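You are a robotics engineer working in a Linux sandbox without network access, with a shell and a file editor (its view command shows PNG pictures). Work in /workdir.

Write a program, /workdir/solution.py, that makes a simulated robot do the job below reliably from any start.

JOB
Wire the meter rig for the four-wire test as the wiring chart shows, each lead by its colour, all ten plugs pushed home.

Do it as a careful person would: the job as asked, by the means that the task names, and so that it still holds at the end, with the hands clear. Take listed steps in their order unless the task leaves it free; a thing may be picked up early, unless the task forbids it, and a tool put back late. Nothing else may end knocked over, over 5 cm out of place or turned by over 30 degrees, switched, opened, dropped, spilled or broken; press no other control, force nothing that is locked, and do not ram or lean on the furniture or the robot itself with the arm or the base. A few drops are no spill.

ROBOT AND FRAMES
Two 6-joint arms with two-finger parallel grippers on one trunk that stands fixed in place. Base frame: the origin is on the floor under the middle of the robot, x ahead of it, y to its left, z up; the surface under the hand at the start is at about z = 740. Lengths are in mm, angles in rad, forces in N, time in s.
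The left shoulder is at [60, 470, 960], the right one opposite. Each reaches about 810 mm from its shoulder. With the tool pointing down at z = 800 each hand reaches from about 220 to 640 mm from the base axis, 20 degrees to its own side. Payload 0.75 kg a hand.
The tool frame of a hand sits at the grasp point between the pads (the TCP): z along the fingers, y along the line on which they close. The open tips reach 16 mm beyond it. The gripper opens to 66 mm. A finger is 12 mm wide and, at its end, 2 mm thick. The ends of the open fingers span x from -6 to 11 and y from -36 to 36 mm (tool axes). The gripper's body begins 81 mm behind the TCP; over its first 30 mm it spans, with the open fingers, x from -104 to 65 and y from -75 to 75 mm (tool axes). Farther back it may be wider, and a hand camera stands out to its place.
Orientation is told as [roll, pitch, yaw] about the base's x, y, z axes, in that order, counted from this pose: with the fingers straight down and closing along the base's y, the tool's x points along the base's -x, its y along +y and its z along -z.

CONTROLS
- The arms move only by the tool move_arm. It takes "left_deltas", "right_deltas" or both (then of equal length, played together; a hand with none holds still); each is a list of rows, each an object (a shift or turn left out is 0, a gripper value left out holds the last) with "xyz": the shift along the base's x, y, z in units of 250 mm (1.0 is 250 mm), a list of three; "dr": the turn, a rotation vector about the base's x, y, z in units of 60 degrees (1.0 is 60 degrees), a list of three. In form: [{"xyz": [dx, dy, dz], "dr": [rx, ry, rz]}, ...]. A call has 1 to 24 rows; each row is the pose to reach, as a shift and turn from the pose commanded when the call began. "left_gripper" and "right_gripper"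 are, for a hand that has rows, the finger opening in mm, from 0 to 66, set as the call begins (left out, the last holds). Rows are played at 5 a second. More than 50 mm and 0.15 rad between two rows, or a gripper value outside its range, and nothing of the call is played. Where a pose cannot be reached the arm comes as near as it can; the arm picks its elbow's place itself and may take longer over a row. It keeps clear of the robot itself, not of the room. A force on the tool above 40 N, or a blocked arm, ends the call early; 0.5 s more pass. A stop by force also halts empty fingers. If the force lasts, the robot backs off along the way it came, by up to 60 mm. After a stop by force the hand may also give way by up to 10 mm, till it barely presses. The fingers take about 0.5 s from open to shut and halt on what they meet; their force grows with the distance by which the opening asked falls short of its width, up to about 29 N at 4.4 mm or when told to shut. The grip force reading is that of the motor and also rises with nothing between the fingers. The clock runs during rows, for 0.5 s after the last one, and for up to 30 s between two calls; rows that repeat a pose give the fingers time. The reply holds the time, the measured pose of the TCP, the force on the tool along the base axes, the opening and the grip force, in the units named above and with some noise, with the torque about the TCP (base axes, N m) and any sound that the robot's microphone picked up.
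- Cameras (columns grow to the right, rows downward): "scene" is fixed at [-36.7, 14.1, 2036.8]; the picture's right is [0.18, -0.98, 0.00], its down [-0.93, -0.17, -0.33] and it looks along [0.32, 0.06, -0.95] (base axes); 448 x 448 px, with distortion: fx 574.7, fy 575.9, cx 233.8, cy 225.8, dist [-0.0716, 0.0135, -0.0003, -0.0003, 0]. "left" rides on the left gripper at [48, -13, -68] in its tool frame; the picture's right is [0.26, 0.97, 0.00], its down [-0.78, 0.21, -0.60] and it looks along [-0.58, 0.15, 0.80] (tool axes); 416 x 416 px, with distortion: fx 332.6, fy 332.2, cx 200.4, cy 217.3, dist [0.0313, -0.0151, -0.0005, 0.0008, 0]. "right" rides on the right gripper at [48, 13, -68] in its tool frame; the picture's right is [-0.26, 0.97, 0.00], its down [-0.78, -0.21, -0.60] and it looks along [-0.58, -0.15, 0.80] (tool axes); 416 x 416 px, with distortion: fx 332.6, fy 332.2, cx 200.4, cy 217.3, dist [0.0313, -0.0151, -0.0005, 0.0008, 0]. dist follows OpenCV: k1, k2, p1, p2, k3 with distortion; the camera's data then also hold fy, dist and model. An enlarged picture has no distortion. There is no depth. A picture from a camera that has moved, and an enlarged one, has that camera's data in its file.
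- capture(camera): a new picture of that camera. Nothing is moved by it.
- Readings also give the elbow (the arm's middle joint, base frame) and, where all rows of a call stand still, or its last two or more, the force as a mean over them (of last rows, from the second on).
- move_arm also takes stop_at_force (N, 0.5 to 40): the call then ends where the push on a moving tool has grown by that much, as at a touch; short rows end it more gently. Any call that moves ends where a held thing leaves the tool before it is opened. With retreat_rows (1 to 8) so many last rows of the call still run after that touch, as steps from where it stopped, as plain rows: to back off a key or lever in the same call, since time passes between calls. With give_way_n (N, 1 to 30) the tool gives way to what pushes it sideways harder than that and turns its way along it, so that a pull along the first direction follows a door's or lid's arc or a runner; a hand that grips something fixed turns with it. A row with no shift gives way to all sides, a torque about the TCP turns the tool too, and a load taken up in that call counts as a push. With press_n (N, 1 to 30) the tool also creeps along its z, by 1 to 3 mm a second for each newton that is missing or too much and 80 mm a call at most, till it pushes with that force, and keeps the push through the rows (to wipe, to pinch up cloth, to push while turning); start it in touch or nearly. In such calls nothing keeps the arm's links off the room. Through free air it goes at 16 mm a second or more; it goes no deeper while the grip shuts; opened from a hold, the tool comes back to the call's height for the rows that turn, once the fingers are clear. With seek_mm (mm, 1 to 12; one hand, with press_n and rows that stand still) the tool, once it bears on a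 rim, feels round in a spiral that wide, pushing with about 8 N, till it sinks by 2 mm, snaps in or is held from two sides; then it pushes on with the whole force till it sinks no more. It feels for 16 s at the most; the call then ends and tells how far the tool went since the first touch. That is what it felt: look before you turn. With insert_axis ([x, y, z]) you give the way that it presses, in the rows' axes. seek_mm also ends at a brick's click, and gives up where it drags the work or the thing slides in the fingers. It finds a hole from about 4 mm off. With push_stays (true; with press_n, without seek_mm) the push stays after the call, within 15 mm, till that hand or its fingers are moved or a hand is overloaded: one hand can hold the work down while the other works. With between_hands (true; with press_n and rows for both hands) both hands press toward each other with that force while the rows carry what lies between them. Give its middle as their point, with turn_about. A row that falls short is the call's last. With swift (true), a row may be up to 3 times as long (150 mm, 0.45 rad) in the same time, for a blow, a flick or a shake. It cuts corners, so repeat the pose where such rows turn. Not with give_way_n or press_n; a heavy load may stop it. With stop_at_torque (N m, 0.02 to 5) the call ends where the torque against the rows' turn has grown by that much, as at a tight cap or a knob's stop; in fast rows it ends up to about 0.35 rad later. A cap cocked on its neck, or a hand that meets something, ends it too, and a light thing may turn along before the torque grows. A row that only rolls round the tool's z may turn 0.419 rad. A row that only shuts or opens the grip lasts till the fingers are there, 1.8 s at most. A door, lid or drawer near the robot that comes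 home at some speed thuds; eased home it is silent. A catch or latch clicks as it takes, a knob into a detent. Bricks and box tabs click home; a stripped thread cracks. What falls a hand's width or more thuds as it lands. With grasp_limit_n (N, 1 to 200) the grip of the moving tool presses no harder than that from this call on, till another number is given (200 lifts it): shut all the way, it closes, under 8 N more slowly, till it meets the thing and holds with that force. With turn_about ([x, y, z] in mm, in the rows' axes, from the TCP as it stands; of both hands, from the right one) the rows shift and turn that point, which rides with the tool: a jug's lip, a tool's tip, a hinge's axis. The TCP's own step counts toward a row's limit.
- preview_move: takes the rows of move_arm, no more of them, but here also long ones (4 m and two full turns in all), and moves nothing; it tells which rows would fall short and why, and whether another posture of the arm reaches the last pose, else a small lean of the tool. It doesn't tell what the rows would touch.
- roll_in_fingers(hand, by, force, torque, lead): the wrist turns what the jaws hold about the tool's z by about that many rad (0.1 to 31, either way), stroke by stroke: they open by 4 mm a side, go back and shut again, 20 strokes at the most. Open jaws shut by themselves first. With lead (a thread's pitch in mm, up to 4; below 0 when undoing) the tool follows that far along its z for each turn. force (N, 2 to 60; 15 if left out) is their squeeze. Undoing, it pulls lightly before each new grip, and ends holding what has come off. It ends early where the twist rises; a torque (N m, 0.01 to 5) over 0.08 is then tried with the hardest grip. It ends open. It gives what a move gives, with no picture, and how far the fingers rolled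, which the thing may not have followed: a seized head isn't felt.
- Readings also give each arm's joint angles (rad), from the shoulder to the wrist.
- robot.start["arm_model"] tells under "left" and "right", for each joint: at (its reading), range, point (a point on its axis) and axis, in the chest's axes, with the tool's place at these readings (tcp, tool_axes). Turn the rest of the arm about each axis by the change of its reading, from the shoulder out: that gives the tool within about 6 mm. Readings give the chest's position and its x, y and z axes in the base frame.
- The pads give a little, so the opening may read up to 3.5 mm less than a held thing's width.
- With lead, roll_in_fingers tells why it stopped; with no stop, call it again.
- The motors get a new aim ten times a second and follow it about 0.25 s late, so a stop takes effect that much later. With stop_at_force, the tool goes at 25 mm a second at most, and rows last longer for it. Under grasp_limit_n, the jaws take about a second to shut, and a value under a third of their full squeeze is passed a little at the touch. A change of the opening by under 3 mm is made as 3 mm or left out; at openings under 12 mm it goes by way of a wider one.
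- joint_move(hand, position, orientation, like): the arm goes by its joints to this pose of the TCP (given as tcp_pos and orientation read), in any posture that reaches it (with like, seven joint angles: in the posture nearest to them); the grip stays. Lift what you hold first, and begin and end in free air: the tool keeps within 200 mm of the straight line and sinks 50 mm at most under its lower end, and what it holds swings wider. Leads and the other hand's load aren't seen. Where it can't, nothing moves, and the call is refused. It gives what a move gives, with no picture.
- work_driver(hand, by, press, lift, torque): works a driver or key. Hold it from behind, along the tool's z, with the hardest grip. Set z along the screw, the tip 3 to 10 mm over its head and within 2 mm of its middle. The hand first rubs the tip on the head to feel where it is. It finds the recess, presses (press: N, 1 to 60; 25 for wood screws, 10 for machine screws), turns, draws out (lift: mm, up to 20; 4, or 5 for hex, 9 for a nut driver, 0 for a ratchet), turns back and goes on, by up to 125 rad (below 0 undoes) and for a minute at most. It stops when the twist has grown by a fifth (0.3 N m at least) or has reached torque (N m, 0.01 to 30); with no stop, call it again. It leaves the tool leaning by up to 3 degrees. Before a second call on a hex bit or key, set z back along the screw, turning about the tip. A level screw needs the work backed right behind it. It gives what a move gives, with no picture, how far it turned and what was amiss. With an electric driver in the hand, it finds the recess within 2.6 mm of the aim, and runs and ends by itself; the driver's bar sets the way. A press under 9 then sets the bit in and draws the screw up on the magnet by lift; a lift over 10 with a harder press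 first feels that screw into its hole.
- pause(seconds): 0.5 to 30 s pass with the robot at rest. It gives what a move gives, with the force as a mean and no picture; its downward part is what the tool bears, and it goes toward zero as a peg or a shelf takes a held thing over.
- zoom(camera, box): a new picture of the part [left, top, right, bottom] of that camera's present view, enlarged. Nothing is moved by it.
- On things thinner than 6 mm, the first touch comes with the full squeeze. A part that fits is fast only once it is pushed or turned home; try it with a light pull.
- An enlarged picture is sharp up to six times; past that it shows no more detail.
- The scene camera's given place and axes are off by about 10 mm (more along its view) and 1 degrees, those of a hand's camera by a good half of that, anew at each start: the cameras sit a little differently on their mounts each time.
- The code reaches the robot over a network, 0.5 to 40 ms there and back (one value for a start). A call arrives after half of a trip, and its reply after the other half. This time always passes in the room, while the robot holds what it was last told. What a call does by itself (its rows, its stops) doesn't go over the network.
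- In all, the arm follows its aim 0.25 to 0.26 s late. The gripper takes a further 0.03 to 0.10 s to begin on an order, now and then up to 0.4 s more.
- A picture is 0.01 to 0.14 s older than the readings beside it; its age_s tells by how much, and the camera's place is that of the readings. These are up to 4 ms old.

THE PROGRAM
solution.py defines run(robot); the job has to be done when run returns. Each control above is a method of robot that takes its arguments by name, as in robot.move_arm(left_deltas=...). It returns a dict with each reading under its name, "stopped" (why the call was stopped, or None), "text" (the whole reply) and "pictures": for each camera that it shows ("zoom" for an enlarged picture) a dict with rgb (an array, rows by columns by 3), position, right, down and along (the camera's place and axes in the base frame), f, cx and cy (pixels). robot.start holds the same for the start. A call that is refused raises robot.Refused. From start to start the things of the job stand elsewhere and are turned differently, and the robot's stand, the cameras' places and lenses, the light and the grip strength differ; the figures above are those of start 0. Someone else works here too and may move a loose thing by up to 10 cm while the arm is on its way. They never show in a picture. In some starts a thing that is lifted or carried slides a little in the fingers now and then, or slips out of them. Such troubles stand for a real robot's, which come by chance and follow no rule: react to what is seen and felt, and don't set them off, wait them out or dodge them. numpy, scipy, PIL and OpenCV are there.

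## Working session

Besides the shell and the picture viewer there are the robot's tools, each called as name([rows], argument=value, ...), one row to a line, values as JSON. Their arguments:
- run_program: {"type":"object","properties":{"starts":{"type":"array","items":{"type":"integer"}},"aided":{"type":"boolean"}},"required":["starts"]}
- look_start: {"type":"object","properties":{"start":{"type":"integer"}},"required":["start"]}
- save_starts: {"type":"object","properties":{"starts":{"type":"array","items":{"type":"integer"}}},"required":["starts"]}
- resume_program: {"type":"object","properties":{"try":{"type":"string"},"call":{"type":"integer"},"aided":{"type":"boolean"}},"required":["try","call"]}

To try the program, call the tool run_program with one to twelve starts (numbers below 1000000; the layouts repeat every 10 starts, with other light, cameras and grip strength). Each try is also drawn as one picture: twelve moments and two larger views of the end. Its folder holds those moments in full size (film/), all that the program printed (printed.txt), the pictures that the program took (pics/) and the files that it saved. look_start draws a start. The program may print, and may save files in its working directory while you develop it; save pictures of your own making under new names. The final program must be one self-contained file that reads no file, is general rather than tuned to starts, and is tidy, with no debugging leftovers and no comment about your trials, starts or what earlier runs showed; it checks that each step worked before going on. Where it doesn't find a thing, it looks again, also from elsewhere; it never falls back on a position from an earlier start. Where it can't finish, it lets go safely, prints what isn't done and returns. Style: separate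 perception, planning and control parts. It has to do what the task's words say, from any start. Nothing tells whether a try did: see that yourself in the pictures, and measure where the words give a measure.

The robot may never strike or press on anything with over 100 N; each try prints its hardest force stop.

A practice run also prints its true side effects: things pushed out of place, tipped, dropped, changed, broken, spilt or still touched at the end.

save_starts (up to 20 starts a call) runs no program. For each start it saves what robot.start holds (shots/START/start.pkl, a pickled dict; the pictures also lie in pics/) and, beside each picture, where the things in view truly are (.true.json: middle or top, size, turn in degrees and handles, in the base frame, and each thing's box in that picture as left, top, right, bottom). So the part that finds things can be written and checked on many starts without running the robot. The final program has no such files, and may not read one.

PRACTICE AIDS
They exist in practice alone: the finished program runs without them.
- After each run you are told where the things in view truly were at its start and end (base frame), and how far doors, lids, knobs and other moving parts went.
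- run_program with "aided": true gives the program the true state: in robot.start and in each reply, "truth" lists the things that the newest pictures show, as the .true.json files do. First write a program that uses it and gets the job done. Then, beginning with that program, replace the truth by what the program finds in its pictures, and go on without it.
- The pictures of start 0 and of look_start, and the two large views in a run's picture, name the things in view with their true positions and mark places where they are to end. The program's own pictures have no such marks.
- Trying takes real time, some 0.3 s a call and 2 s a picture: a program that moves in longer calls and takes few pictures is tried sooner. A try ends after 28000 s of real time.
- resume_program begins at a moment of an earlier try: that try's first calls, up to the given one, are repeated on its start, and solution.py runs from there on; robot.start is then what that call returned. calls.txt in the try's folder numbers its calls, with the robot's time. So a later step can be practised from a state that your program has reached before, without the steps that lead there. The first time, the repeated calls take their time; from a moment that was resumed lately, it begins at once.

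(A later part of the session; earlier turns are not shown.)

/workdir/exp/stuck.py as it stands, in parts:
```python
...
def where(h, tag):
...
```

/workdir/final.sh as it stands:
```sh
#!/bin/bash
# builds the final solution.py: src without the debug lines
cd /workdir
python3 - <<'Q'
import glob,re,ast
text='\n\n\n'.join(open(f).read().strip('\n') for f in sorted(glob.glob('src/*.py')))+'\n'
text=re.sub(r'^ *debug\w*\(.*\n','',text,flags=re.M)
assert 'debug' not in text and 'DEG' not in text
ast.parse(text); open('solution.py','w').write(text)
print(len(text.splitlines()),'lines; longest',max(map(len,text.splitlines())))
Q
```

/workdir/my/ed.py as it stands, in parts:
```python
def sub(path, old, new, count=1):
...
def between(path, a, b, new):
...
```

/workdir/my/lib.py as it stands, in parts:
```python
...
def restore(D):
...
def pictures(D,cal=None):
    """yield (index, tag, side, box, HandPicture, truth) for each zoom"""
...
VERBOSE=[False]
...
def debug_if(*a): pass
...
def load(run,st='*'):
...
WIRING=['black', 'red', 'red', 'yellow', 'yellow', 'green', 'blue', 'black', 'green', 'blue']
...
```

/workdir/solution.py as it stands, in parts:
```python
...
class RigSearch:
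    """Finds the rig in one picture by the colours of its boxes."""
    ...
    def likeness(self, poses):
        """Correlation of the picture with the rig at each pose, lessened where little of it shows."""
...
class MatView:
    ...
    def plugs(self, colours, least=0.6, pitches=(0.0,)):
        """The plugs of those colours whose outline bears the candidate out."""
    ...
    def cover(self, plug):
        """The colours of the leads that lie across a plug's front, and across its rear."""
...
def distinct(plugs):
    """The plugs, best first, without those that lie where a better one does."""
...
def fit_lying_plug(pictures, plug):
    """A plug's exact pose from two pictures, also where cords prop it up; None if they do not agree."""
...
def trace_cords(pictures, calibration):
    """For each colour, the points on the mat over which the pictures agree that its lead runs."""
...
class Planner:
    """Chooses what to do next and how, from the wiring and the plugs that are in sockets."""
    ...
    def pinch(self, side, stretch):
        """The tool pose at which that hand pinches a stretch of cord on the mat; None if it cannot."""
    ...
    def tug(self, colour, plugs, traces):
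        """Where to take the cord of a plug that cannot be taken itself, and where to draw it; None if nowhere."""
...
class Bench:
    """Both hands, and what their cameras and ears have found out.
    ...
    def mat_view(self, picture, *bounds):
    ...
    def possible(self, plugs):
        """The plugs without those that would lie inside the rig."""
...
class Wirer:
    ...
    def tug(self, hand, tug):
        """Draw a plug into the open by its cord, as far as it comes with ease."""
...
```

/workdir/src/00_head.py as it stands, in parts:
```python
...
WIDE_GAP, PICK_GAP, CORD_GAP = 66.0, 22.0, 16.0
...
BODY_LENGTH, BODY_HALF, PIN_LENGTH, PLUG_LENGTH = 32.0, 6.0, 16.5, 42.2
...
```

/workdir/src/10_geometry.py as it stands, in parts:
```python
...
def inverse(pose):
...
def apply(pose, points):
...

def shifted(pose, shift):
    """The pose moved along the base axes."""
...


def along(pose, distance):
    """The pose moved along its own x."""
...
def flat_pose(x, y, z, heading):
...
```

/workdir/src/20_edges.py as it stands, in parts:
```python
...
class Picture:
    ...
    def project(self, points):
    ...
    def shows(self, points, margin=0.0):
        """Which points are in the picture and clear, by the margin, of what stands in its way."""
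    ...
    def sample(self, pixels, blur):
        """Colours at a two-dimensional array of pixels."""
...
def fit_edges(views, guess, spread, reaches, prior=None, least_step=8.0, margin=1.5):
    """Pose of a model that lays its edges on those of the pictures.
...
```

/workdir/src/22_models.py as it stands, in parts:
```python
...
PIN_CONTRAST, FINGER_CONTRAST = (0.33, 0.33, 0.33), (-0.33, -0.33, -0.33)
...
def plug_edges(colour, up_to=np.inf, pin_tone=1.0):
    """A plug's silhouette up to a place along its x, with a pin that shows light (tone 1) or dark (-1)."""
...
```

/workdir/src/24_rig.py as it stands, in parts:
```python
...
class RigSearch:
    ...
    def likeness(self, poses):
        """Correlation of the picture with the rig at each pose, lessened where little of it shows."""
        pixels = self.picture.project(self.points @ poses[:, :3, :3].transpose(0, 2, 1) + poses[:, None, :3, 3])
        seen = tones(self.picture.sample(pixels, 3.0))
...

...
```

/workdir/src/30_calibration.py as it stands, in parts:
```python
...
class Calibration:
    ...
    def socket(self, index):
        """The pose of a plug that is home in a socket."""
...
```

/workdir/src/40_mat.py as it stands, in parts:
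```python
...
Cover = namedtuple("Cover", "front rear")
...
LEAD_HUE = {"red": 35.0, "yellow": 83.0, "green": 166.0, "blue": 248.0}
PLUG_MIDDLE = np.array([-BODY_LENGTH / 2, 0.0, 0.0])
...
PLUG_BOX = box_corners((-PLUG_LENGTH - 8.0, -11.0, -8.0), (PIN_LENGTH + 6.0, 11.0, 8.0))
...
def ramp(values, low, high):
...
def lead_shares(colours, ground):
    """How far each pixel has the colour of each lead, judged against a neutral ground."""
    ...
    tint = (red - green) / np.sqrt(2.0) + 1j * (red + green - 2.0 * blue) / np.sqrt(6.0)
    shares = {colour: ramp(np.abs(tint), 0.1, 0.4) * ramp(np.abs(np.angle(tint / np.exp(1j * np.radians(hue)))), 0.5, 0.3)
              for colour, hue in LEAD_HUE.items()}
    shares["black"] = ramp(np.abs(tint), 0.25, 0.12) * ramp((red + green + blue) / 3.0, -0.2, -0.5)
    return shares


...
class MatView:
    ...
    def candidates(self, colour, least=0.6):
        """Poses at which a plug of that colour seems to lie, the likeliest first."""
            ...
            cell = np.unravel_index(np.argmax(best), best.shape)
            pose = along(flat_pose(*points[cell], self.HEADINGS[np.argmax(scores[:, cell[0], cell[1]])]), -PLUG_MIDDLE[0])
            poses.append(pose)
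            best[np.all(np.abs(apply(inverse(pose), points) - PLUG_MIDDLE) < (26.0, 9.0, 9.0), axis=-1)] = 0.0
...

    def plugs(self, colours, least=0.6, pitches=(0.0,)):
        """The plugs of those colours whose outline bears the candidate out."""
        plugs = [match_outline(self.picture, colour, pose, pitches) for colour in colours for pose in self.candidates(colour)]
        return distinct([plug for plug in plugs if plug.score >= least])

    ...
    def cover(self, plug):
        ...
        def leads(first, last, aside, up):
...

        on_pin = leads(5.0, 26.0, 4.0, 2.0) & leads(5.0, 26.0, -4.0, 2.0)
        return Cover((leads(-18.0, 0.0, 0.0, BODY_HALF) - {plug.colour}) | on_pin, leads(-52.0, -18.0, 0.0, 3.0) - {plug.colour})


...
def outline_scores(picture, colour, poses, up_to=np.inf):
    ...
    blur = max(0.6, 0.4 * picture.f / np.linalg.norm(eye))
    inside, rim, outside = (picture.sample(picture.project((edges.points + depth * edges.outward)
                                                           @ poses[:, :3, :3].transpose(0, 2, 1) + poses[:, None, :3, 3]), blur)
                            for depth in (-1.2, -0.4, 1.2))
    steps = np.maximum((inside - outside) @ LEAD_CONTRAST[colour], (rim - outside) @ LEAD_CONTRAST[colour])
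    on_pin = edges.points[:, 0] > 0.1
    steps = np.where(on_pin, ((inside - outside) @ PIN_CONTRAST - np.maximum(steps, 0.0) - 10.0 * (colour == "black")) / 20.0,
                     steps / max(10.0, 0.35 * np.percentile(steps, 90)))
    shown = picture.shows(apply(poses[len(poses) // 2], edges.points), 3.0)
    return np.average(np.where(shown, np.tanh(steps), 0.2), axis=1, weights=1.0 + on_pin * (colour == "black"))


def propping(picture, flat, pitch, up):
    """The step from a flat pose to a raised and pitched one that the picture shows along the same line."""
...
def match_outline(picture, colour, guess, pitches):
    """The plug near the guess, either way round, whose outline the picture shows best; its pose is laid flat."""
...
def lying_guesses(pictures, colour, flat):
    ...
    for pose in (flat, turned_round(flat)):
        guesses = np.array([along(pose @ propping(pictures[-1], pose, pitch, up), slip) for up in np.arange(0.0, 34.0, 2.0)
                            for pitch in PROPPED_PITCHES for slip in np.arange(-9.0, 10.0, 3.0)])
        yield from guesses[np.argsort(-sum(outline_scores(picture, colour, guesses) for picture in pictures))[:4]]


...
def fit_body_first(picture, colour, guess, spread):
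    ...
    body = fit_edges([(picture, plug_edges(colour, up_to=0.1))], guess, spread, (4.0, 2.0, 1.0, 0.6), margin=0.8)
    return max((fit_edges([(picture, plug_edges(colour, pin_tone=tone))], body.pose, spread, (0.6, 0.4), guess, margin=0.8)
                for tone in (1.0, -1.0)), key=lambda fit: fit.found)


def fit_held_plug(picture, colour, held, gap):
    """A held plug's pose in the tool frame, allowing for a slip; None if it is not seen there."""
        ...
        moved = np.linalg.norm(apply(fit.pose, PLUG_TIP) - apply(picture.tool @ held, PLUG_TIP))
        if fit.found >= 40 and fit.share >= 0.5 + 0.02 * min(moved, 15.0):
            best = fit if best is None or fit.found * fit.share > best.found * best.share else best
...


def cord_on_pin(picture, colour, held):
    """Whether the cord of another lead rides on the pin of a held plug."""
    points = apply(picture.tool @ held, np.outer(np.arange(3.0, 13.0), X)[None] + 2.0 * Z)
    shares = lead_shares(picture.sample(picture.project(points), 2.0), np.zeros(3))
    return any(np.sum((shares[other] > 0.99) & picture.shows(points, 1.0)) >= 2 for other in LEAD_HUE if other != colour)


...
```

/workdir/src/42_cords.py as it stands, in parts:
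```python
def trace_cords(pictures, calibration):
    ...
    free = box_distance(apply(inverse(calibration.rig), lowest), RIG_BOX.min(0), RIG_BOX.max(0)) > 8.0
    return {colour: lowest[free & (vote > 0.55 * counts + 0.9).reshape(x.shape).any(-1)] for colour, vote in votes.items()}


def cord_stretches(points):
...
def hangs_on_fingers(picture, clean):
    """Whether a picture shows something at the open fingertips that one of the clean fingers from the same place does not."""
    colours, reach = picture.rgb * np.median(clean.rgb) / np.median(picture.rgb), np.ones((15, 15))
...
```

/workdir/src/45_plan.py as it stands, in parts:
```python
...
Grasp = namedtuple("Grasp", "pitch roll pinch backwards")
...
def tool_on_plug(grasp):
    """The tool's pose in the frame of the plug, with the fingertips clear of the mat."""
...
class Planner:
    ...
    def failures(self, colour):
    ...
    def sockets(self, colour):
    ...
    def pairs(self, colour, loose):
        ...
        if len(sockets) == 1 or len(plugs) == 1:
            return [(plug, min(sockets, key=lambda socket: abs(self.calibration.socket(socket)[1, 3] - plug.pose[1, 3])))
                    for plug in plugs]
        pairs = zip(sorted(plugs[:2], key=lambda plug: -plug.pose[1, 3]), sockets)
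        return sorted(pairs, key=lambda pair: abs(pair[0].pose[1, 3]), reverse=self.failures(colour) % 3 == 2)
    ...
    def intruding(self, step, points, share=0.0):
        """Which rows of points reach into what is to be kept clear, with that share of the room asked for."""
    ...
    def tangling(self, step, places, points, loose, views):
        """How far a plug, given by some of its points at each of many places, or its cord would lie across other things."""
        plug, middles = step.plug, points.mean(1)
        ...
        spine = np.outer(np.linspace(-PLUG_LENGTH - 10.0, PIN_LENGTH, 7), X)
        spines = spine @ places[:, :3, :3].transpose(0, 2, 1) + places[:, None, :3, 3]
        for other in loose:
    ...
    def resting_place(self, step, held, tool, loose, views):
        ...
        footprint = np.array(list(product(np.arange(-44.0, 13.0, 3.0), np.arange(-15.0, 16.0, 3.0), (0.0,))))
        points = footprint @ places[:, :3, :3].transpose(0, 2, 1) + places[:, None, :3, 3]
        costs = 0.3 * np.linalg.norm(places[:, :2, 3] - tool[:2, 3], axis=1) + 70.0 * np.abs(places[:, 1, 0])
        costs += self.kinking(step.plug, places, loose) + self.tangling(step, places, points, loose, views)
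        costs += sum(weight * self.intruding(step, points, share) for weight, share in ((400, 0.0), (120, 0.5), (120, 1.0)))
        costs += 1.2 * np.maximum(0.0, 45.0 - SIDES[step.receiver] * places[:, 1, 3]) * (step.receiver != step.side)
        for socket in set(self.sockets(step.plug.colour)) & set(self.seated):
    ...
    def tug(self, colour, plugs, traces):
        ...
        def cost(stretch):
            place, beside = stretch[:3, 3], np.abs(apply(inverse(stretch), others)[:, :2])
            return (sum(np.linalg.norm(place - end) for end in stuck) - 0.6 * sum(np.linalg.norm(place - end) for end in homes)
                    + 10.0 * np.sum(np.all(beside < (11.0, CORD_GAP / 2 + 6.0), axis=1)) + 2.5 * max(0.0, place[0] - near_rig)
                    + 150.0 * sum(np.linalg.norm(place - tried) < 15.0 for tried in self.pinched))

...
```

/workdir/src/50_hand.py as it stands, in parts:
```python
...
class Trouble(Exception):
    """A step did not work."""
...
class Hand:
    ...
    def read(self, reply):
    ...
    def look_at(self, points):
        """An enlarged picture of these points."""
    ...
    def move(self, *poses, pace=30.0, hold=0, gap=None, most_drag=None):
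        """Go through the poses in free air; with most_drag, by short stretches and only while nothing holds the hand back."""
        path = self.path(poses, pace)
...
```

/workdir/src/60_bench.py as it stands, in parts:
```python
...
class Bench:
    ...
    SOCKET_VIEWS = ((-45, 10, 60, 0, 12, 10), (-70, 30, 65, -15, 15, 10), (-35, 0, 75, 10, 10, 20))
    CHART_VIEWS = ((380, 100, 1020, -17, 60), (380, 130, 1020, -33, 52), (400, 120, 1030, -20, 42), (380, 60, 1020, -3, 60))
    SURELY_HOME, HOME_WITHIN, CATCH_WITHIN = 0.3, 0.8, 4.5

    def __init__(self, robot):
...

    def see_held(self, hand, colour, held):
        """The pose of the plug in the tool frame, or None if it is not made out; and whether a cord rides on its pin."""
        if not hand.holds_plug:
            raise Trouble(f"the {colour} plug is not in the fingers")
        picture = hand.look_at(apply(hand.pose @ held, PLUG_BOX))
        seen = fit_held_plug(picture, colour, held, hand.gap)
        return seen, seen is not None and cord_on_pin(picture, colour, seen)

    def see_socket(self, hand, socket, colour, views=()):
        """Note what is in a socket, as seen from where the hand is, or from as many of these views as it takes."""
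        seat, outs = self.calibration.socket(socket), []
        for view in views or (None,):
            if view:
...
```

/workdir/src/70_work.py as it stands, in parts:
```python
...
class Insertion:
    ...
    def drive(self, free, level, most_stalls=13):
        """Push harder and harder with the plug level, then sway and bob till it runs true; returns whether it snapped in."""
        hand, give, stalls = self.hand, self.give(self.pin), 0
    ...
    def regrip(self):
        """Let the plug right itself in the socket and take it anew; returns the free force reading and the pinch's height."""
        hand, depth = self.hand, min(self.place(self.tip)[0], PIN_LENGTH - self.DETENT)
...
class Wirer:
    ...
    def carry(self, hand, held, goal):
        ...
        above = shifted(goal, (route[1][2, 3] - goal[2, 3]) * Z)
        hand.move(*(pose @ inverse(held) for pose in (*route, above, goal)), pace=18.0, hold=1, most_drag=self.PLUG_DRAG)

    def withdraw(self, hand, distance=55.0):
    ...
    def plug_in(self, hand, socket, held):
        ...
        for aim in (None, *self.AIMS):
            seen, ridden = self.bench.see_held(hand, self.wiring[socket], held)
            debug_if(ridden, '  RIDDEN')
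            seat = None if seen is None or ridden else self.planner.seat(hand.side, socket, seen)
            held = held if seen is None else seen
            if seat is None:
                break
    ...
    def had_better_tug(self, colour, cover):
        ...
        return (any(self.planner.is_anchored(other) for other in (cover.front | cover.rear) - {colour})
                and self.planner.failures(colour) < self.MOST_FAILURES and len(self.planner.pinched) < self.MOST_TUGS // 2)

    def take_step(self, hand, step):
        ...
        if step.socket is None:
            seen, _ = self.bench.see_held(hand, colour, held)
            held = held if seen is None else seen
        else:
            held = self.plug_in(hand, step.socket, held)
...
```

View /workdir/my/show1.png

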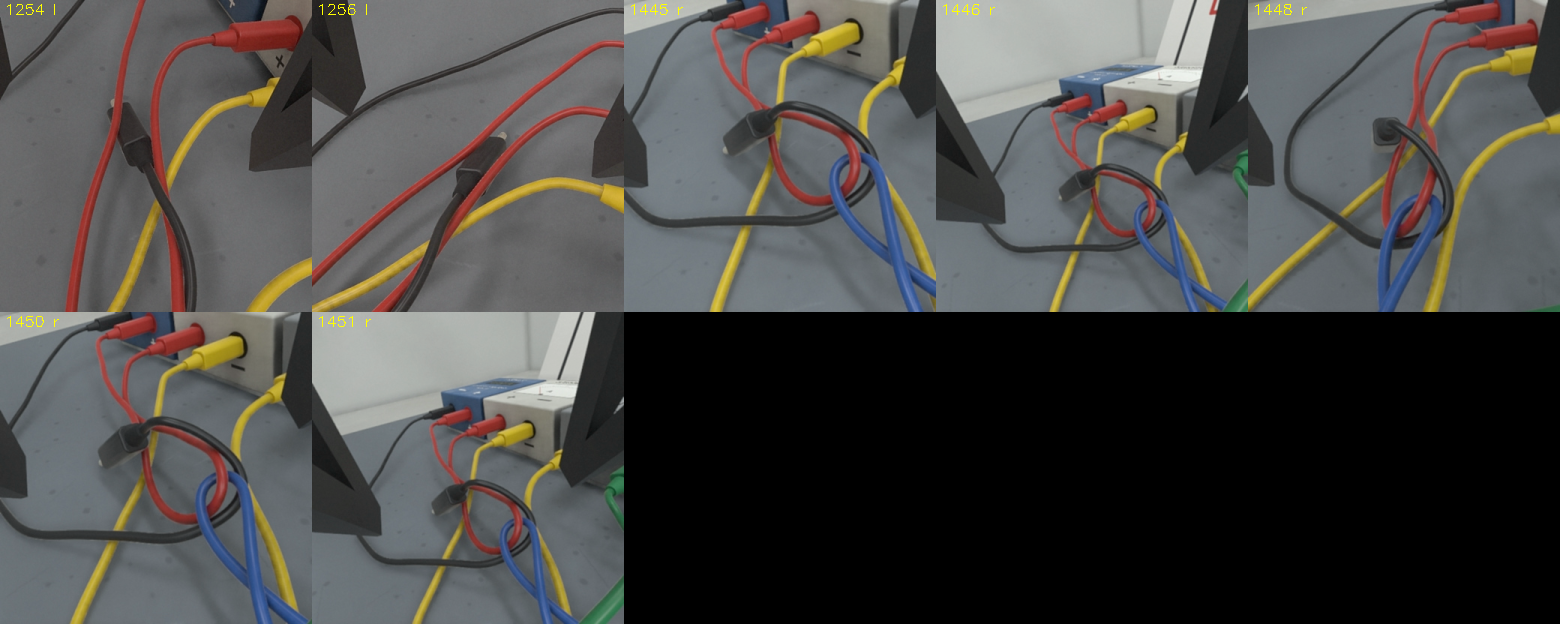

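```bash
cd /workdir; cat > /tmp/e.py <<'E'
exec(open('my/ed.py').read())
sub('src/40_mat.py','if fit.found >= 40 and fit.share >= 0.5 + 0.02 * min(moved, 15.0):','if fit.found >= 40 and moved < 20.0 and fit.share >= 0.5 + 0.02 * min(moved, 15.0):')
between('src/60_bench.py','    def see_held(self, hand, colour, held):','    def see_socket(','''    def see_held(self, hand, colour, held):
        """The plug's pose in the tool frame, and whether it is seen to sit steady there with no cord on its pin."""
        if not hand.holds_plug:
            raise Trouble(f"the {colour} plug is not in the fingers")
        picture = hand.look_at(apply(hand.pose @ held, PLUG_BOX))
        seen = fit_held_plug(picture, colour, held, hand.gap)
        if seen is None:
            return held, False
        debug_if(cord_on_pin(picture, colour, seen), '  RIDDEN')
        return seen, seen[:3, 0] @ held[:3, 0] > np.cos(self.MOST_SWIVEL) and not cord_on_pin(picture, colour, seen)

''')
sub('src/60_bench.py','SURELY_HOME, HOME_WITHIN, CATCH_WITHIN = 0.3, 0.8, 4.5','SURELY_HOME, HOME_WITHIN, CATCH_WITHIN, MOST_SWIVEL = 0.3, 0.8, 4.5, 0.3')
sub('src/70_work.py','''            seen, ridden = self.bench.see_held(hand, self.wiring[socket], held)
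            debug_if(ridden, '  RIDDEN')
            seat = None if seen is None or ridden else self.planner.seat(hand.side, socket, seen)
            held = held if seen is None else seen
''','''            held, ready = self.bench.see_held(hand, self.wiring[socket], held)
            seat = self.planner.seat(hand.side, socket, held) if ready else None
''')
sub('src/70_work.py','''            seen, _ = self.bench.see_held(hand, colour, held)
            held = held if seen is None else seen
''','''            held, _ = self.bench.see_held(hand, colour, held)
''')
E
python3 /tmp/e.py; grep -n "see_held" src/*.py my/mock.py exp/res.py; cat > /tmp/a.py <<'E'
exec(open('my/lib.py').read())
VERBOSE[0]=True
D=load(45,55); cal=restore(D)
P={i:p for i,tag,s,box,p,tr in pictures(D,cal) if i in (638,646)}
held=inverse(tool_on_plug(Grasp(np.radians(22),0,-19,False)))
h=fit_held_plug(P[638],'blue',held,13.3); h2=fit_held_plug(P[646],'blue',h,13.3); print(h2 is not None and cord_on_pin(P[646],'blue',h2))
E
python3 /tmp/a.py
```

```text
src/60_bench.py:160:    def see_held(self, hand, colour, held):
src/70_work.py:242:            held, ready = self.bench.see_held(hand, self.wiring[socket], held)
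src/70_work.py:278:            held, _ = self.bench.see_held(hand, colour, held)
  held (127, 0.79, array([-0.52, -0.48,  0.21, 43.47, -3.15,  0.26])) 13.3
  held (130, 0.81, array([ 0.29, -0.35, -0.01, 42.1 , -1.19, -0.01])) 13.3
True
```

```bash
cd /workdir; ./final.sh; cat > my/lint.py <<'E'
import ast,collections,re
src=open('solution.py').read(); tree=ast.parse(src)
loads=collections.Counter(n.id for n in ast.walk(tree) if isinstance(n,ast.Name) and isinstance(n.ctx,ast.Load))
attrs=collections.Counter(n.attr for n in ast.walk(tree) if isinstance(n,ast.Attribute) and isinstance(n.ctx,ast.Load))
def targets(n):
    return [m.id for t in n.targets for m in ast.walk(t) if isinstance(m,ast.Name)] if isinstance(n,ast.Assign) else []
for n in tree.body:
    names=[n.name] if isinstance(n,(ast.FunctionDef,ast.ClassDef)) else [a.asname or a.name for a in n.names] if isinstance(n,(ast.Import,ast.ImportFrom)) else targets(n)
    for x in names:
        if not loads[x] and x!='run': print('unused global',x)
    if isinstance(n,ast.ClassDef):
        for m in n.body:
            for x in ([m.name] if isinstance(m,ast.FunctionDef) else targets(m)):
                if not attrs[x] and not x.startswith('__'): print('unused member',n.name,x)
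for n in ast.walk(tree):
    if isinstance(n,ast.Attribute) and isinstance(n.ctx,ast.Store) and not attrs[n.attr]: print('unused attr',n.attr)
    if isinstance(n,ast.FunctionDef):
        used={m.id for m in ast.walk(n) if isinstance(m,ast.Name) and isinstance(m.ctx,ast.Load)}
        st={m.id for m in ast.walk(n) if isinstance(m,ast.Name) and isinstance(m.ctx,ast.Store)}|{a.arg for a in n.args.args}
        for x in st-used-{'_','self'}: print('unused local',n.name,x)
import builtins
defined={m.id for m in ast.walk(tree) if isinstance(m,ast.Name) and isinstance(m.ctx,ast.Store)}|{m.name for m in ast.walk(tree) if isinstance(m,(ast.FunctionDef,ast.ClassDef,ast.ExceptHandler))}|{m.arg for m in ast.walk(tree) if isinstance(m,ast.arg)}|{a.asname or a.name for m in ast.walk(tree) if isinstance(m,(ast.Import,ast.ImportFrom)) for a in m.names}|set(dir(builtins))
print('undefined',set(loads)-defined)
L=src.splitlines(); print('over120',sum(len(l)>120 for l in L),'over125',sum(len(l)>125 for l in L))
for i,l in enumerate(L):
    if len(l)>120: print(i+1,len(l),l.strip()[:70])
E
python3 my/lint.py; grep -n "open(\|pickle\|truth" solution.py
```

```text
2273 lines; longest 129
undefined set()
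over120 22 over125 9
756 122 shares = {colour: ramp(np.abs(tint), 0.1, 0.4) * ramp(np.abs(np.angle(
814 122 pose = along(flat_pose(*points[cell], self.HEADINGS[np.argmax(scores[:
821 126 plugs = [match_outline(self.picture, colour, pose, pitches) for colour
848 129 return Cover((leads(-18.0, 0.0, 0.0, BODY_HALF) - {plug.colour}) | on_
881 128 @ poses[:, :3, :3].transpose(0, 2, 1) + poses[:, None, :3, 3]), blur)
885 126 steps = np.where(on_pin, ((inside - outside) @ PIN_CONTRAST - np.maxim
922 123 guesses = np.array([along(pose @ propping(pictures[-1], pose, pitch, u
960 123 return max((fit_edges([(picture, plug_edges(colour, pin_tone=tone))], 
984 121 return any(np.sum((shares[other] > 0.99) & picture.shows(points, 1.0))
1019 123 return {colour: lowest[free & (vote > 0.55 * counts + 0.9).reshape(x.s
1035 126 """Whether a picture shows something at the open fingertips that one o
1290 121 return [(plug, min(sockets, key=lambda socket: abs(self.calibration.so
1345 124 """How far a plug, given by some of its points at each of many places,
1378 124 costs += sum(weight * self.intruding(step, points, share) for weight, 
1412 127 return (sum(np.linalg.norm(place - end) for end in stuck) - 0.6 * sum(
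1413 126 + 10.0 * np.sum(np.all(beside < (11.0, CORD_GAP / 2 + 6.0), axis=1)) +
1555 126 """Go through the poses in free air; with most_drag, by short stretche
1665 124 CHART_VIEWS = ((380, 100, 1020, -17, 60), (380, 130, 1020, -33, 52), (
1898 125 """Push harder and harder with the plug level, then sway and bob till 
1918 126 """Let the plug right itself in the socket and take it anew; returns t
2031 121 hand.move(*(pose @ inverse(held) for pose in (*route, above, goal)), p
2089 123 and self.planner.failures(colour) < self.MOST_FAILURES and len(self.pl
```

```bash
cd /workdir; cat > /tmp/e.py <<'E'
exec(open('my/ed.py').read())
p='src/40_mat.py'
sub(p,'''    shares = {colour: ramp(np.abs(tint), 0.1, 0.4) * ramp(np.abs(np.angle(tint / np.exp(1j * np.radians(hue)))), 0.5, 0.3)
''','''    strength = np.abs(tint)
    shares = {colour: ramp(strength, 0.1, 0.4) * ramp(np.abs(np.angle(tint / np.exp(1j * np.radians(hue)))), 0.5, 0.3)
''')
sub(p,'shares["black"] = ramp(np.abs(tint), 0.25','shares["black"] = ramp(strength, 0.25')
sub(p,'''            pose = along(flat_pose(*points[cell], self.HEADINGS[np.argmax(scores[:, cell[0], cell[1]])]), -PLUG_MIDDLE[0])
''','''            heading = self.HEADINGS[np.argmax(scores[:, cell[0], cell[1]])]
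            pose = along(flat_pose(*points[cell], heading), -PLUG_MIDDLE[0])
''')
sub(p,'''        plugs = [match_outline(self.picture, colour, pose, pitches) for colour in colours for pose in self.candidates(colour)]
''','''        plugs = [match_outline(self.picture, colour, pose, pitches)
                 for colour in colours for pose in self.candidates(colour)]
''')
sub(p,'''        return Cover((leads(-18.0, 0.0, 0.0, BODY_HALF) - {plug.colour}) | on_pin, leads(-52.0, -18.0, 0.0, 3.0) - {plug.colour})
''','''        on_front, on_rear = leads(-18.0, 0.0, 0.0, BODY_HALF), leads(-52.0, -18.0, 0.0, 3.0)
        return Cover((on_front - {plug.colour}) | on_pin, on_rear - {plug.colour})
''')
sub(p,'''    inside, rim, outside = (picture.sample(picture.project((edges.points + depth * edges.outward)
                                                           @ poses[:, :3, :3].transpose(0, 2, 1) + poses[:, None, :3, 3]), blur)
                            for depth in (-1.2, -0.4, 1.2))
''','''    rings = (apply_each(poses, edges.points + depth * edges.outward) for depth in (-1.2, -0.4, 1.2))
    inside, rim, outside = (picture.sample(picture.project(ring), blur) for ring in rings)
''')
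sub(p,'''    steps = np.where(on_pin, ((inside - outside) @ PIN_CONTRAST - np.maximum(steps, 0.0) - 10.0 * (colour == "black")) / 20.0,
                     steps / max(10.0, 0.35 * np.percentile(steps, 90)))
''','''    pin_steps = (inside - outside) @ PIN_CONTRAST - np.maximum(steps, 0.0) - 10.0 * (colour == "black")
    steps = np.where(on_pin, pin_steps / 20.0, steps / max(10.0, 0.35 * np.percentile(steps, 90)))
''')
sub(p,'''        guesses = np.array([along(pose @ propping(pictures[-1], pose, pitch, up), slip) for up in np.arange(0.0, 34.0, 2.0)
                            for pitch in PROPPED_PITCHES for slip in np.arange(-9.0, 10.0, 3.0)])
''','''        steps = product(np.arange(0.0, 34.0, 2.0), PROPPED_PITCHES, np.arange(-9.0, 10.0, 3.0))
        guesses = np.array([along(pose @ propping(pictures[-1], pose, pitch, up), slip) for up, pitch, slip in steps])
''')
sub(p,'''    return max((fit_edges([(picture, plug_edges(colour, pin_tone=tone))], body.pose, spread, (0.6, 0.4), guess, margin=0.8)
                for tone in (1.0, -1.0)), key=lambda fit: fit.found)
''','''    fits = (fit_edges([(picture, plug_edges(colour, pin_tone=tone))], body.pose, spread, (0.6, 0.4), guess, margin=0.8)
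            for tone in (1.0, -1.0))
    return max(fits, key=lambda fit: fit.found)
''')
sub(p,'''    shares = lead_shares(picture.sample(picture.project(points), 2.0), np.zeros(3))
    return any(np.sum((shares[other] > 0.99) & picture.shows(points, 1.0)) >= 2 for other in LEAD_HUE if other != colour)
''','''    shares, shown = lead_shares(picture.sample(picture.project(points), 2.0), np.zeros(3)), picture.shows(points, 1.0)
    return any(np.sum((shares[other] > 0.99) & shown) >= 2 for other in LEAD_HUE if other != colour)
''')
sub('src/10_geometry.py','''def shifted(pose, shift):''','''def apply_each(poses, points):
    """The points placed by each of many poses."""
    return points @ poses[:, :3, :3].transpose(0, 2, 1) + poses[:, None, :3, 3]


def shifted(pose, shift):''')
sub('src/24_rig.py','self.picture.project(self.points @ poses[:, :3, :3].transpose(0, 2, 1) + poses[:, None, :3, 3])','self.picture.project(apply_each(poses, self.points))')
p='src/42_cords.py'
sub(p,'''    return {colour: lowest[free & (vote > 0.55 * counts + 0.9).reshape(x.shape).any(-1)] for colour, vote in votes.items()}
''','''    return {colour: lowest[free & (vote > 0.55 * counts + 0.9).reshape(x.shape).any(-1)]
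            for colour, vote in votes.items()}
''')
sub(p,'"""Whether a picture shows something at the open fingertips that one of the clean fingers from the same place does not."""','"""Whether the open fingertips look different than in a picture of the clean fingers from the same place."""')
p='src/45_plan.py'
sub(p,'''            return [(plug, min(sockets, key=lambda socket: abs(self.calibration.socket(socket)[1, 3] - plug.pose[1, 3])))
                    for plug in plugs]
''','''            asides = np.array([self.calibration.socket(socket)[1, 3] for socket in sockets])
            return [(plug, sockets[np.argmin(np.abs(asides - plug.pose[1, 3]))]) for plug in plugs]
''')
sub(p,'"""How far a plug, given by some of its points at each of many places, or its cord would lie across other things."""','"""How far a plug, given by its points at each of many places, or its cord would lie across other things."""')
sub(p,'spines = spine @ places[:, :3, :3].transpose(0, 2, 1) + places[:, None, :3, 3]','spines = apply_each(places, spine)')
sub(p,'points = footprint @ places[:, :3, :3].transpose(0, 2, 1) + places[:, None, :3, 3]','points = apply_each(places, footprint)')
sub(p,'''        costs += sum(weight * self.intruding(step, points, share) for weight, share in ((400, 0.0), (120, 0.5), (120, 1.0)))
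''','''        for weight, share in ((400.0, 0.0), (120.0, 0.5), (120.0, 1.0)):
            costs += weight * self.intruding(step, points, share)
''')
sub(p,'''            return (sum(np.linalg.norm(place - end) for end in stuck) - 0.6 * sum(np.linalg.norm(place - end) for end in homes)
                    + 10.0 * np.sum(np.all(beside < (11.0, CORD_GAP / 2 + 6.0), axis=1)) + 2.5 * max(0.0, place[0] - near_rig)
''','''            return (sum(np.linalg.norm(place - end) for end in stuck)
                    - 0.6 * sum(np.linalg.norm(place - end) for end in homes)
                    + 10.0 * np.sum(np.all(beside < (11.0, CORD_GAP / 2 + 6.0), axis=1))
                    + 2.5 * max(0.0, place[0] - near_rig)
''')
sub('src/50_hand.py','"""Go through the poses in free air; with most_drag, by short stretches and only while nothing holds the hand back."""','"""Go through the poses in free air; with most_drag, bit by bit and only while nothing holds the hand back."""')
sub('src/60_bench.py','''    CHART_VIEWS = ((380, 100, 1020, -17, 60), (380, 130, 1020, -33, 52), (400, 120, 1030, -20, 42), (380, 60, 1020, -3, 60))
''','''    CHART_VIEWS = ((380, 100, 1020, -17, 60), (380, 130, 1020, -33, 52), (400, 120, 1030, -20, 42),
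                   (380, 60, 1020, -3, 60))
''')
p='src/70_work.py'
sub(p,'"""Push harder and harder with the plug level, then sway and bob till it runs true; returns whether it snapped in."""','"""Push ever harder with the plug level, then sway and bob till it runs true; returns whether it snapped in."""')
sub(p,'"""Let the plug right itself in the socket and take it anew; returns the free force reading and the pinch\'s height."""','"""Let the plug right itself and take it anew; returns the free force reading and the pinch\'s height."""')
sub(p,'''        hand.move(*(pose @ inverse(held) for pose in (*route, above, goal)), pace=18.0, hold=1, most_drag=self.PLUG_DRAG)
''','''        tools = [pose @ inverse(held) for pose in (*route, above, goal)]
        hand.move(*tools, pace=18.0, hold=1, most_drag=self.PLUG_DRAG)
''')
sub(p,'''                and self.planner.failures(colour) < self.MOST_FAILURES and len(self.planner.pinched) < self.MOST_TUGS // 2)
''','''                and self.planner.failures(colour) < self.MOST_FAILURES
                and len(self.planner.pinched) < self.MOST_TUGS // 2)
''')
E
python3 /tmp/e.py; ./final.sh; python3 my/lint.py; python3 my/mock.py 2>&1 | tail -10 | cut -c1-120; cat my/mock.py | head -60
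```

```text
2289 lines; longest 120
undefined set()
over120 0 over125 0
0 19 G* G* K* K* R1 R2 Y* Y* B9 B6 K7 K0 G> G8 G5 Y> Y3 Y> Y4
1 18 G* G* K* K* R1 R2 B9 B6 K> K7 K0 G> G8 G5 Y> Y3 Y> Y4
2 19 G* G* K* K* B* Y> Y3 Y> Y4 R1 R2 B9 B6 K> K7 K0 G> G8 G5
3 18 K* K* R1 R2 Y* Y* B9 B6 K> K7 K0 Y> Y3 Y> Y4 G> G8 G5
4 19 G* G* K* R1 R2 Y* B9 B> B6 G> G8 G5 K> K7 K0 Y> Y3 Y> Y4
5 19 G* G* K* K* R1 R2 B9 B> B6 K> K7 K0 G> G8 G5 Y> Y3 Y> Y4
6 18 G* G* K* K* R1 R> R2 B9 B6 K7 K0 G> G8 G5 Y> Y3 Y> Y4
7 19 G* G* K* K* R1 R> R2 B9 B6 K> K7 K0 G> G8 G5 Y> Y3 Y> Y4
8 20 G* G* K* K* R1 R> R2 B9 B> B6 K> K7 K0 G> G8 G5 Y> Y3 Y> Y4
9 21 G* G* K* K* R1 R> R2 Y* Y* B9 B6 K> K7 K0 G> G8 G5 Y> Y3 Y> Y4
# planner on a crude cord model: usage mock.py [layouts to draw]
import os
exec(open('my/lib.py').read())
if os.environ.get('SRC'):
    for f in sorted(glob.glob(os.environ['SRC']+'/*.py')): exec(compile(open(f).read(),f,'exec'))
import re
RGB=dict(black=(20,20,20),red=(220,50,50),yellow=(240,210,50),green=(40,170,90),blue=(60,100,220))
def firsts():
    if os.path.exists('my/first.pkl'): return pickle.load(open('my/first.pkl','rb'))
    out={}
    for run,st in ((24,0),(31,21),(31,22),(30,13),(25,14),(25,15),(25,16),(24,7),(31,28),(31,29)):
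        D=load(run,st); cal=restore(D); b=Bench.__new__(Bench); b.calibration=cal; b.seated={}
        views=[b.mat_view(p) for i,tag,s,box,p,tr in pictures(D,cal) if tag=='survey'][:8] if 0 else []
        for i,tag,s,box,p,tr in pictures(D,cal):
            if tag=='survey': views.append(b.mat_view(p))
            if len(views)==8: break
        loose=[p for p in b.possible(distinct([p for v in views for p in v.plugs(set(WIRING))])) if p.score>.75]
        cross=sum((v.crossings() for v in views),Counter())
        out[st%10]=(dict(D['start'],pictures={k:{a:c for a,c in v.items() if a!='rgb'} for k,v in D['start']['pictures'].items()}),D['cal'],[tuple(p) for p in loose],cross)
    pickle.dump(out,open('my/first.pkl','wb')); return out
N=40; SEG=390/(N-1)
class Lead:
    def __init__(s,colour,a,b):
        s.colour=colour; s.ends=[a,b]; s.fixed=[None,None]
        ra,rb=(apply(e,-42*X)[:2] for e in s.ends); d=-unit(a[:2,0]+b[:2,0]); w=np.linalg.norm(ra-rb); L=(390-w*np.pi/2)/2
        t=np.linspace(0,np.pi,12); m=(ra+rb)/2+L*d
        P=np.vstack([ra,m+np.outer(np.cos(t),(ra-rb)/2)+np.outer(np.sin(t),d*w/2),rb]); c=np.r_[0,np.cumsum(np.linalg.norm(np.diff(P,axis=0),axis=1))]
        s.P=np.stack([np.interp(np.linspace(0,c[-1],N),c,P[:,k]) for k in (0,1)],1)
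    def move(s,k,pose,seat=None):
        P=s.P if k==0 else s.P[::-1]; r0=P[0].copy(); r1=apply(pose,-42*X)[:2]; far0=P[-1].copy()
        for t in np.linspace(0,1,120):
            for it in range(3):
                P[0]=r0+(r1-r0)*t
                if t>.9: P[1]=P[0]-SEG*pose[:2,0]
                P[1:-1]+=0.04*(P[:-2]+P[2:]-2*P[1:-1])
                for i in range(1,N): P[i]=P[i-1]+SEG*unit(P[i]-P[i-1])
                if s.fixed[1-k] is not None or np.linalg.norm(P[-1]-far0)<2:
                    P[-1]=far0; P[-2]=far0-SEG*s.ends[1-k][:2,0]
                    for i in range(N-3,0,-1): P[i]=P[i+1]+SEG*unit(P[i]-P[i+1])
        s.ends[k]=pose; s.fixed[k]=seat
        if s.fixed[1-k] is None and np.linalg.norm(P[-1]-far0)>3:
            o=s.ends[1-k]; d=unit(unit(P[-1]-P[-3])+o[:2,0]*max(0,1-np.linalg.norm(P[-1]-far0)/60)*2); s.ends[1-k]=flat_pose(*(P[-1]+42*d),o[2,3],np.arctan2(d[1],d[0]))
def px(p): return np.stack([(520-p[...,1])/1.5,(560-p[...,0])/1.5],-1)
def paint(im,l,col):
    cv2.polylines(im,[px(l.P).astype(np.int32)],False,col,2)
    for e in l.ends: cv2.line(im,*[tuple(px(apply(e,x*X)).astype(int).tolist()) for x in (-32,-3)],col,7); cv2.line(im,*[tuple(px(apply(e,x*X)).astype(int).tolist()) for x in (-42,15)],col,2)
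class View:
    def __init__(s,leads):
        s.m={}
        for l in leads: s.m[l.colour]=np.zeros((250,600),np.float32); paint(s.m[l.colour],l,1.0)
    def clutter(s,points,colours=tuple(RGB)): return cv2.remap(np.max([s.m[c] for c in colours],0),px(points).astype(np.float32),None,cv2.INTER_LINEAR)
def play(k):
    st,c,loose,cross=F[k]; cal=restore(dict(start=st,cal=c)); seated={}; pl=Planner(cal,WIRING,seated); ims=[]; out=[]
    leads=[Lead(c,*[p[1] for p in loose if p[0]==c][:2]) for c in RGB]
    for n in range(30):
        L=[(Plug(l.colour,l.ends[i],.9),l,i) for l in leads for i in (0,1) if l.fixed[i] is None]
        if not L: break
        loose=[x[0] for x in L]; cr=Counter({(a,b):v for (a,b),v in cross.items() if not pl.layers[a] and not pl.layers[b]})
        step=pl.next_step(loose,cr)
        if not step: out.append('STUCK'); break
```

```bash
cd /workdir; cat > /tmp/a.py <<'E'
import sys
exec(open('my/lib.py').read())
if len(sys.argv)>1:
    for f in sorted(glob.glob(sys.argv[1]+'/*.py')): exec(compile(open(f).read(),f,'exec'))
D=load(45,55); cal=restore(D); b=Bench.__new__(Bench); b.calibration=cal; b.seated={}
P={i:(tag,p) for i,tag,s,box,p,tr in pictures(D,cal) if i<140 or i in (626,628,638)}
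views=[b.mat_view(p) for tag,p in P.values() if tag=='survey'][:8]
loose=b.possible(distinct([p for v in views for p in v.plugs(set(WIRING))]))
print(len(loose), round(sum(p.score+p.pose.sum() for p in loose),5))
v=b.mat_view(P[628][1]); pl=[p for p in v.plugs(['blue'],0.4,PROPPED_PITCHES) if p.pose[1,3]>-10][0]
f=fit_lying_plug([P[626][1],P[628][1]],pl); print(round(f.pose.sum(),5), v.cover(f))
h=fit_held_plug(P[638][1],'blue',inverse(tool_on_plug(Grasp(np.radians(22),0,-19,False))),13.3); print(round(h.sum(),5), cord_on_pin(P[638][1],'blue',h))
t=trace_cords([v.picture for v in views],cal); print({c:len(x) for c,x in t.items()})
g=Planner(cal,WIRING,{}).tug('red',[p for p in loose if p.colour=='red'][:1],t); print(round(g.pinch.sum()+g.goal.sum(),4))
first=[p for tag,p in P.values()][10]; print(round(RigSearch(P[[i for i in P][14]][1]).likeness(np.array([cal.rig]))[0],5))
E
python3 /tmp/a.py; python3 /tmp/a.py src_bak44; rm -rf src_bak46; cp -r src src_bak46; ./final.sh; cp solution.py final_v1.py
```

```text
10 12347.46533
1222.09369 Cover(front=set(), rear=set())
5.83827 False
{'black': 89, 'red': 82, 'yellow': 541, 'green': 19, 'blue': 425}
2241.0167
0.90544
10 12347.46533
1222.09369 Cover(front=set(), rear=set())
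5.83827 False
{'black': 89, 'red': 82, 'yellow': 541, 'green': 19, 'blue': 425}
2241.0167
0.90544
2289 lines; longest 120
```

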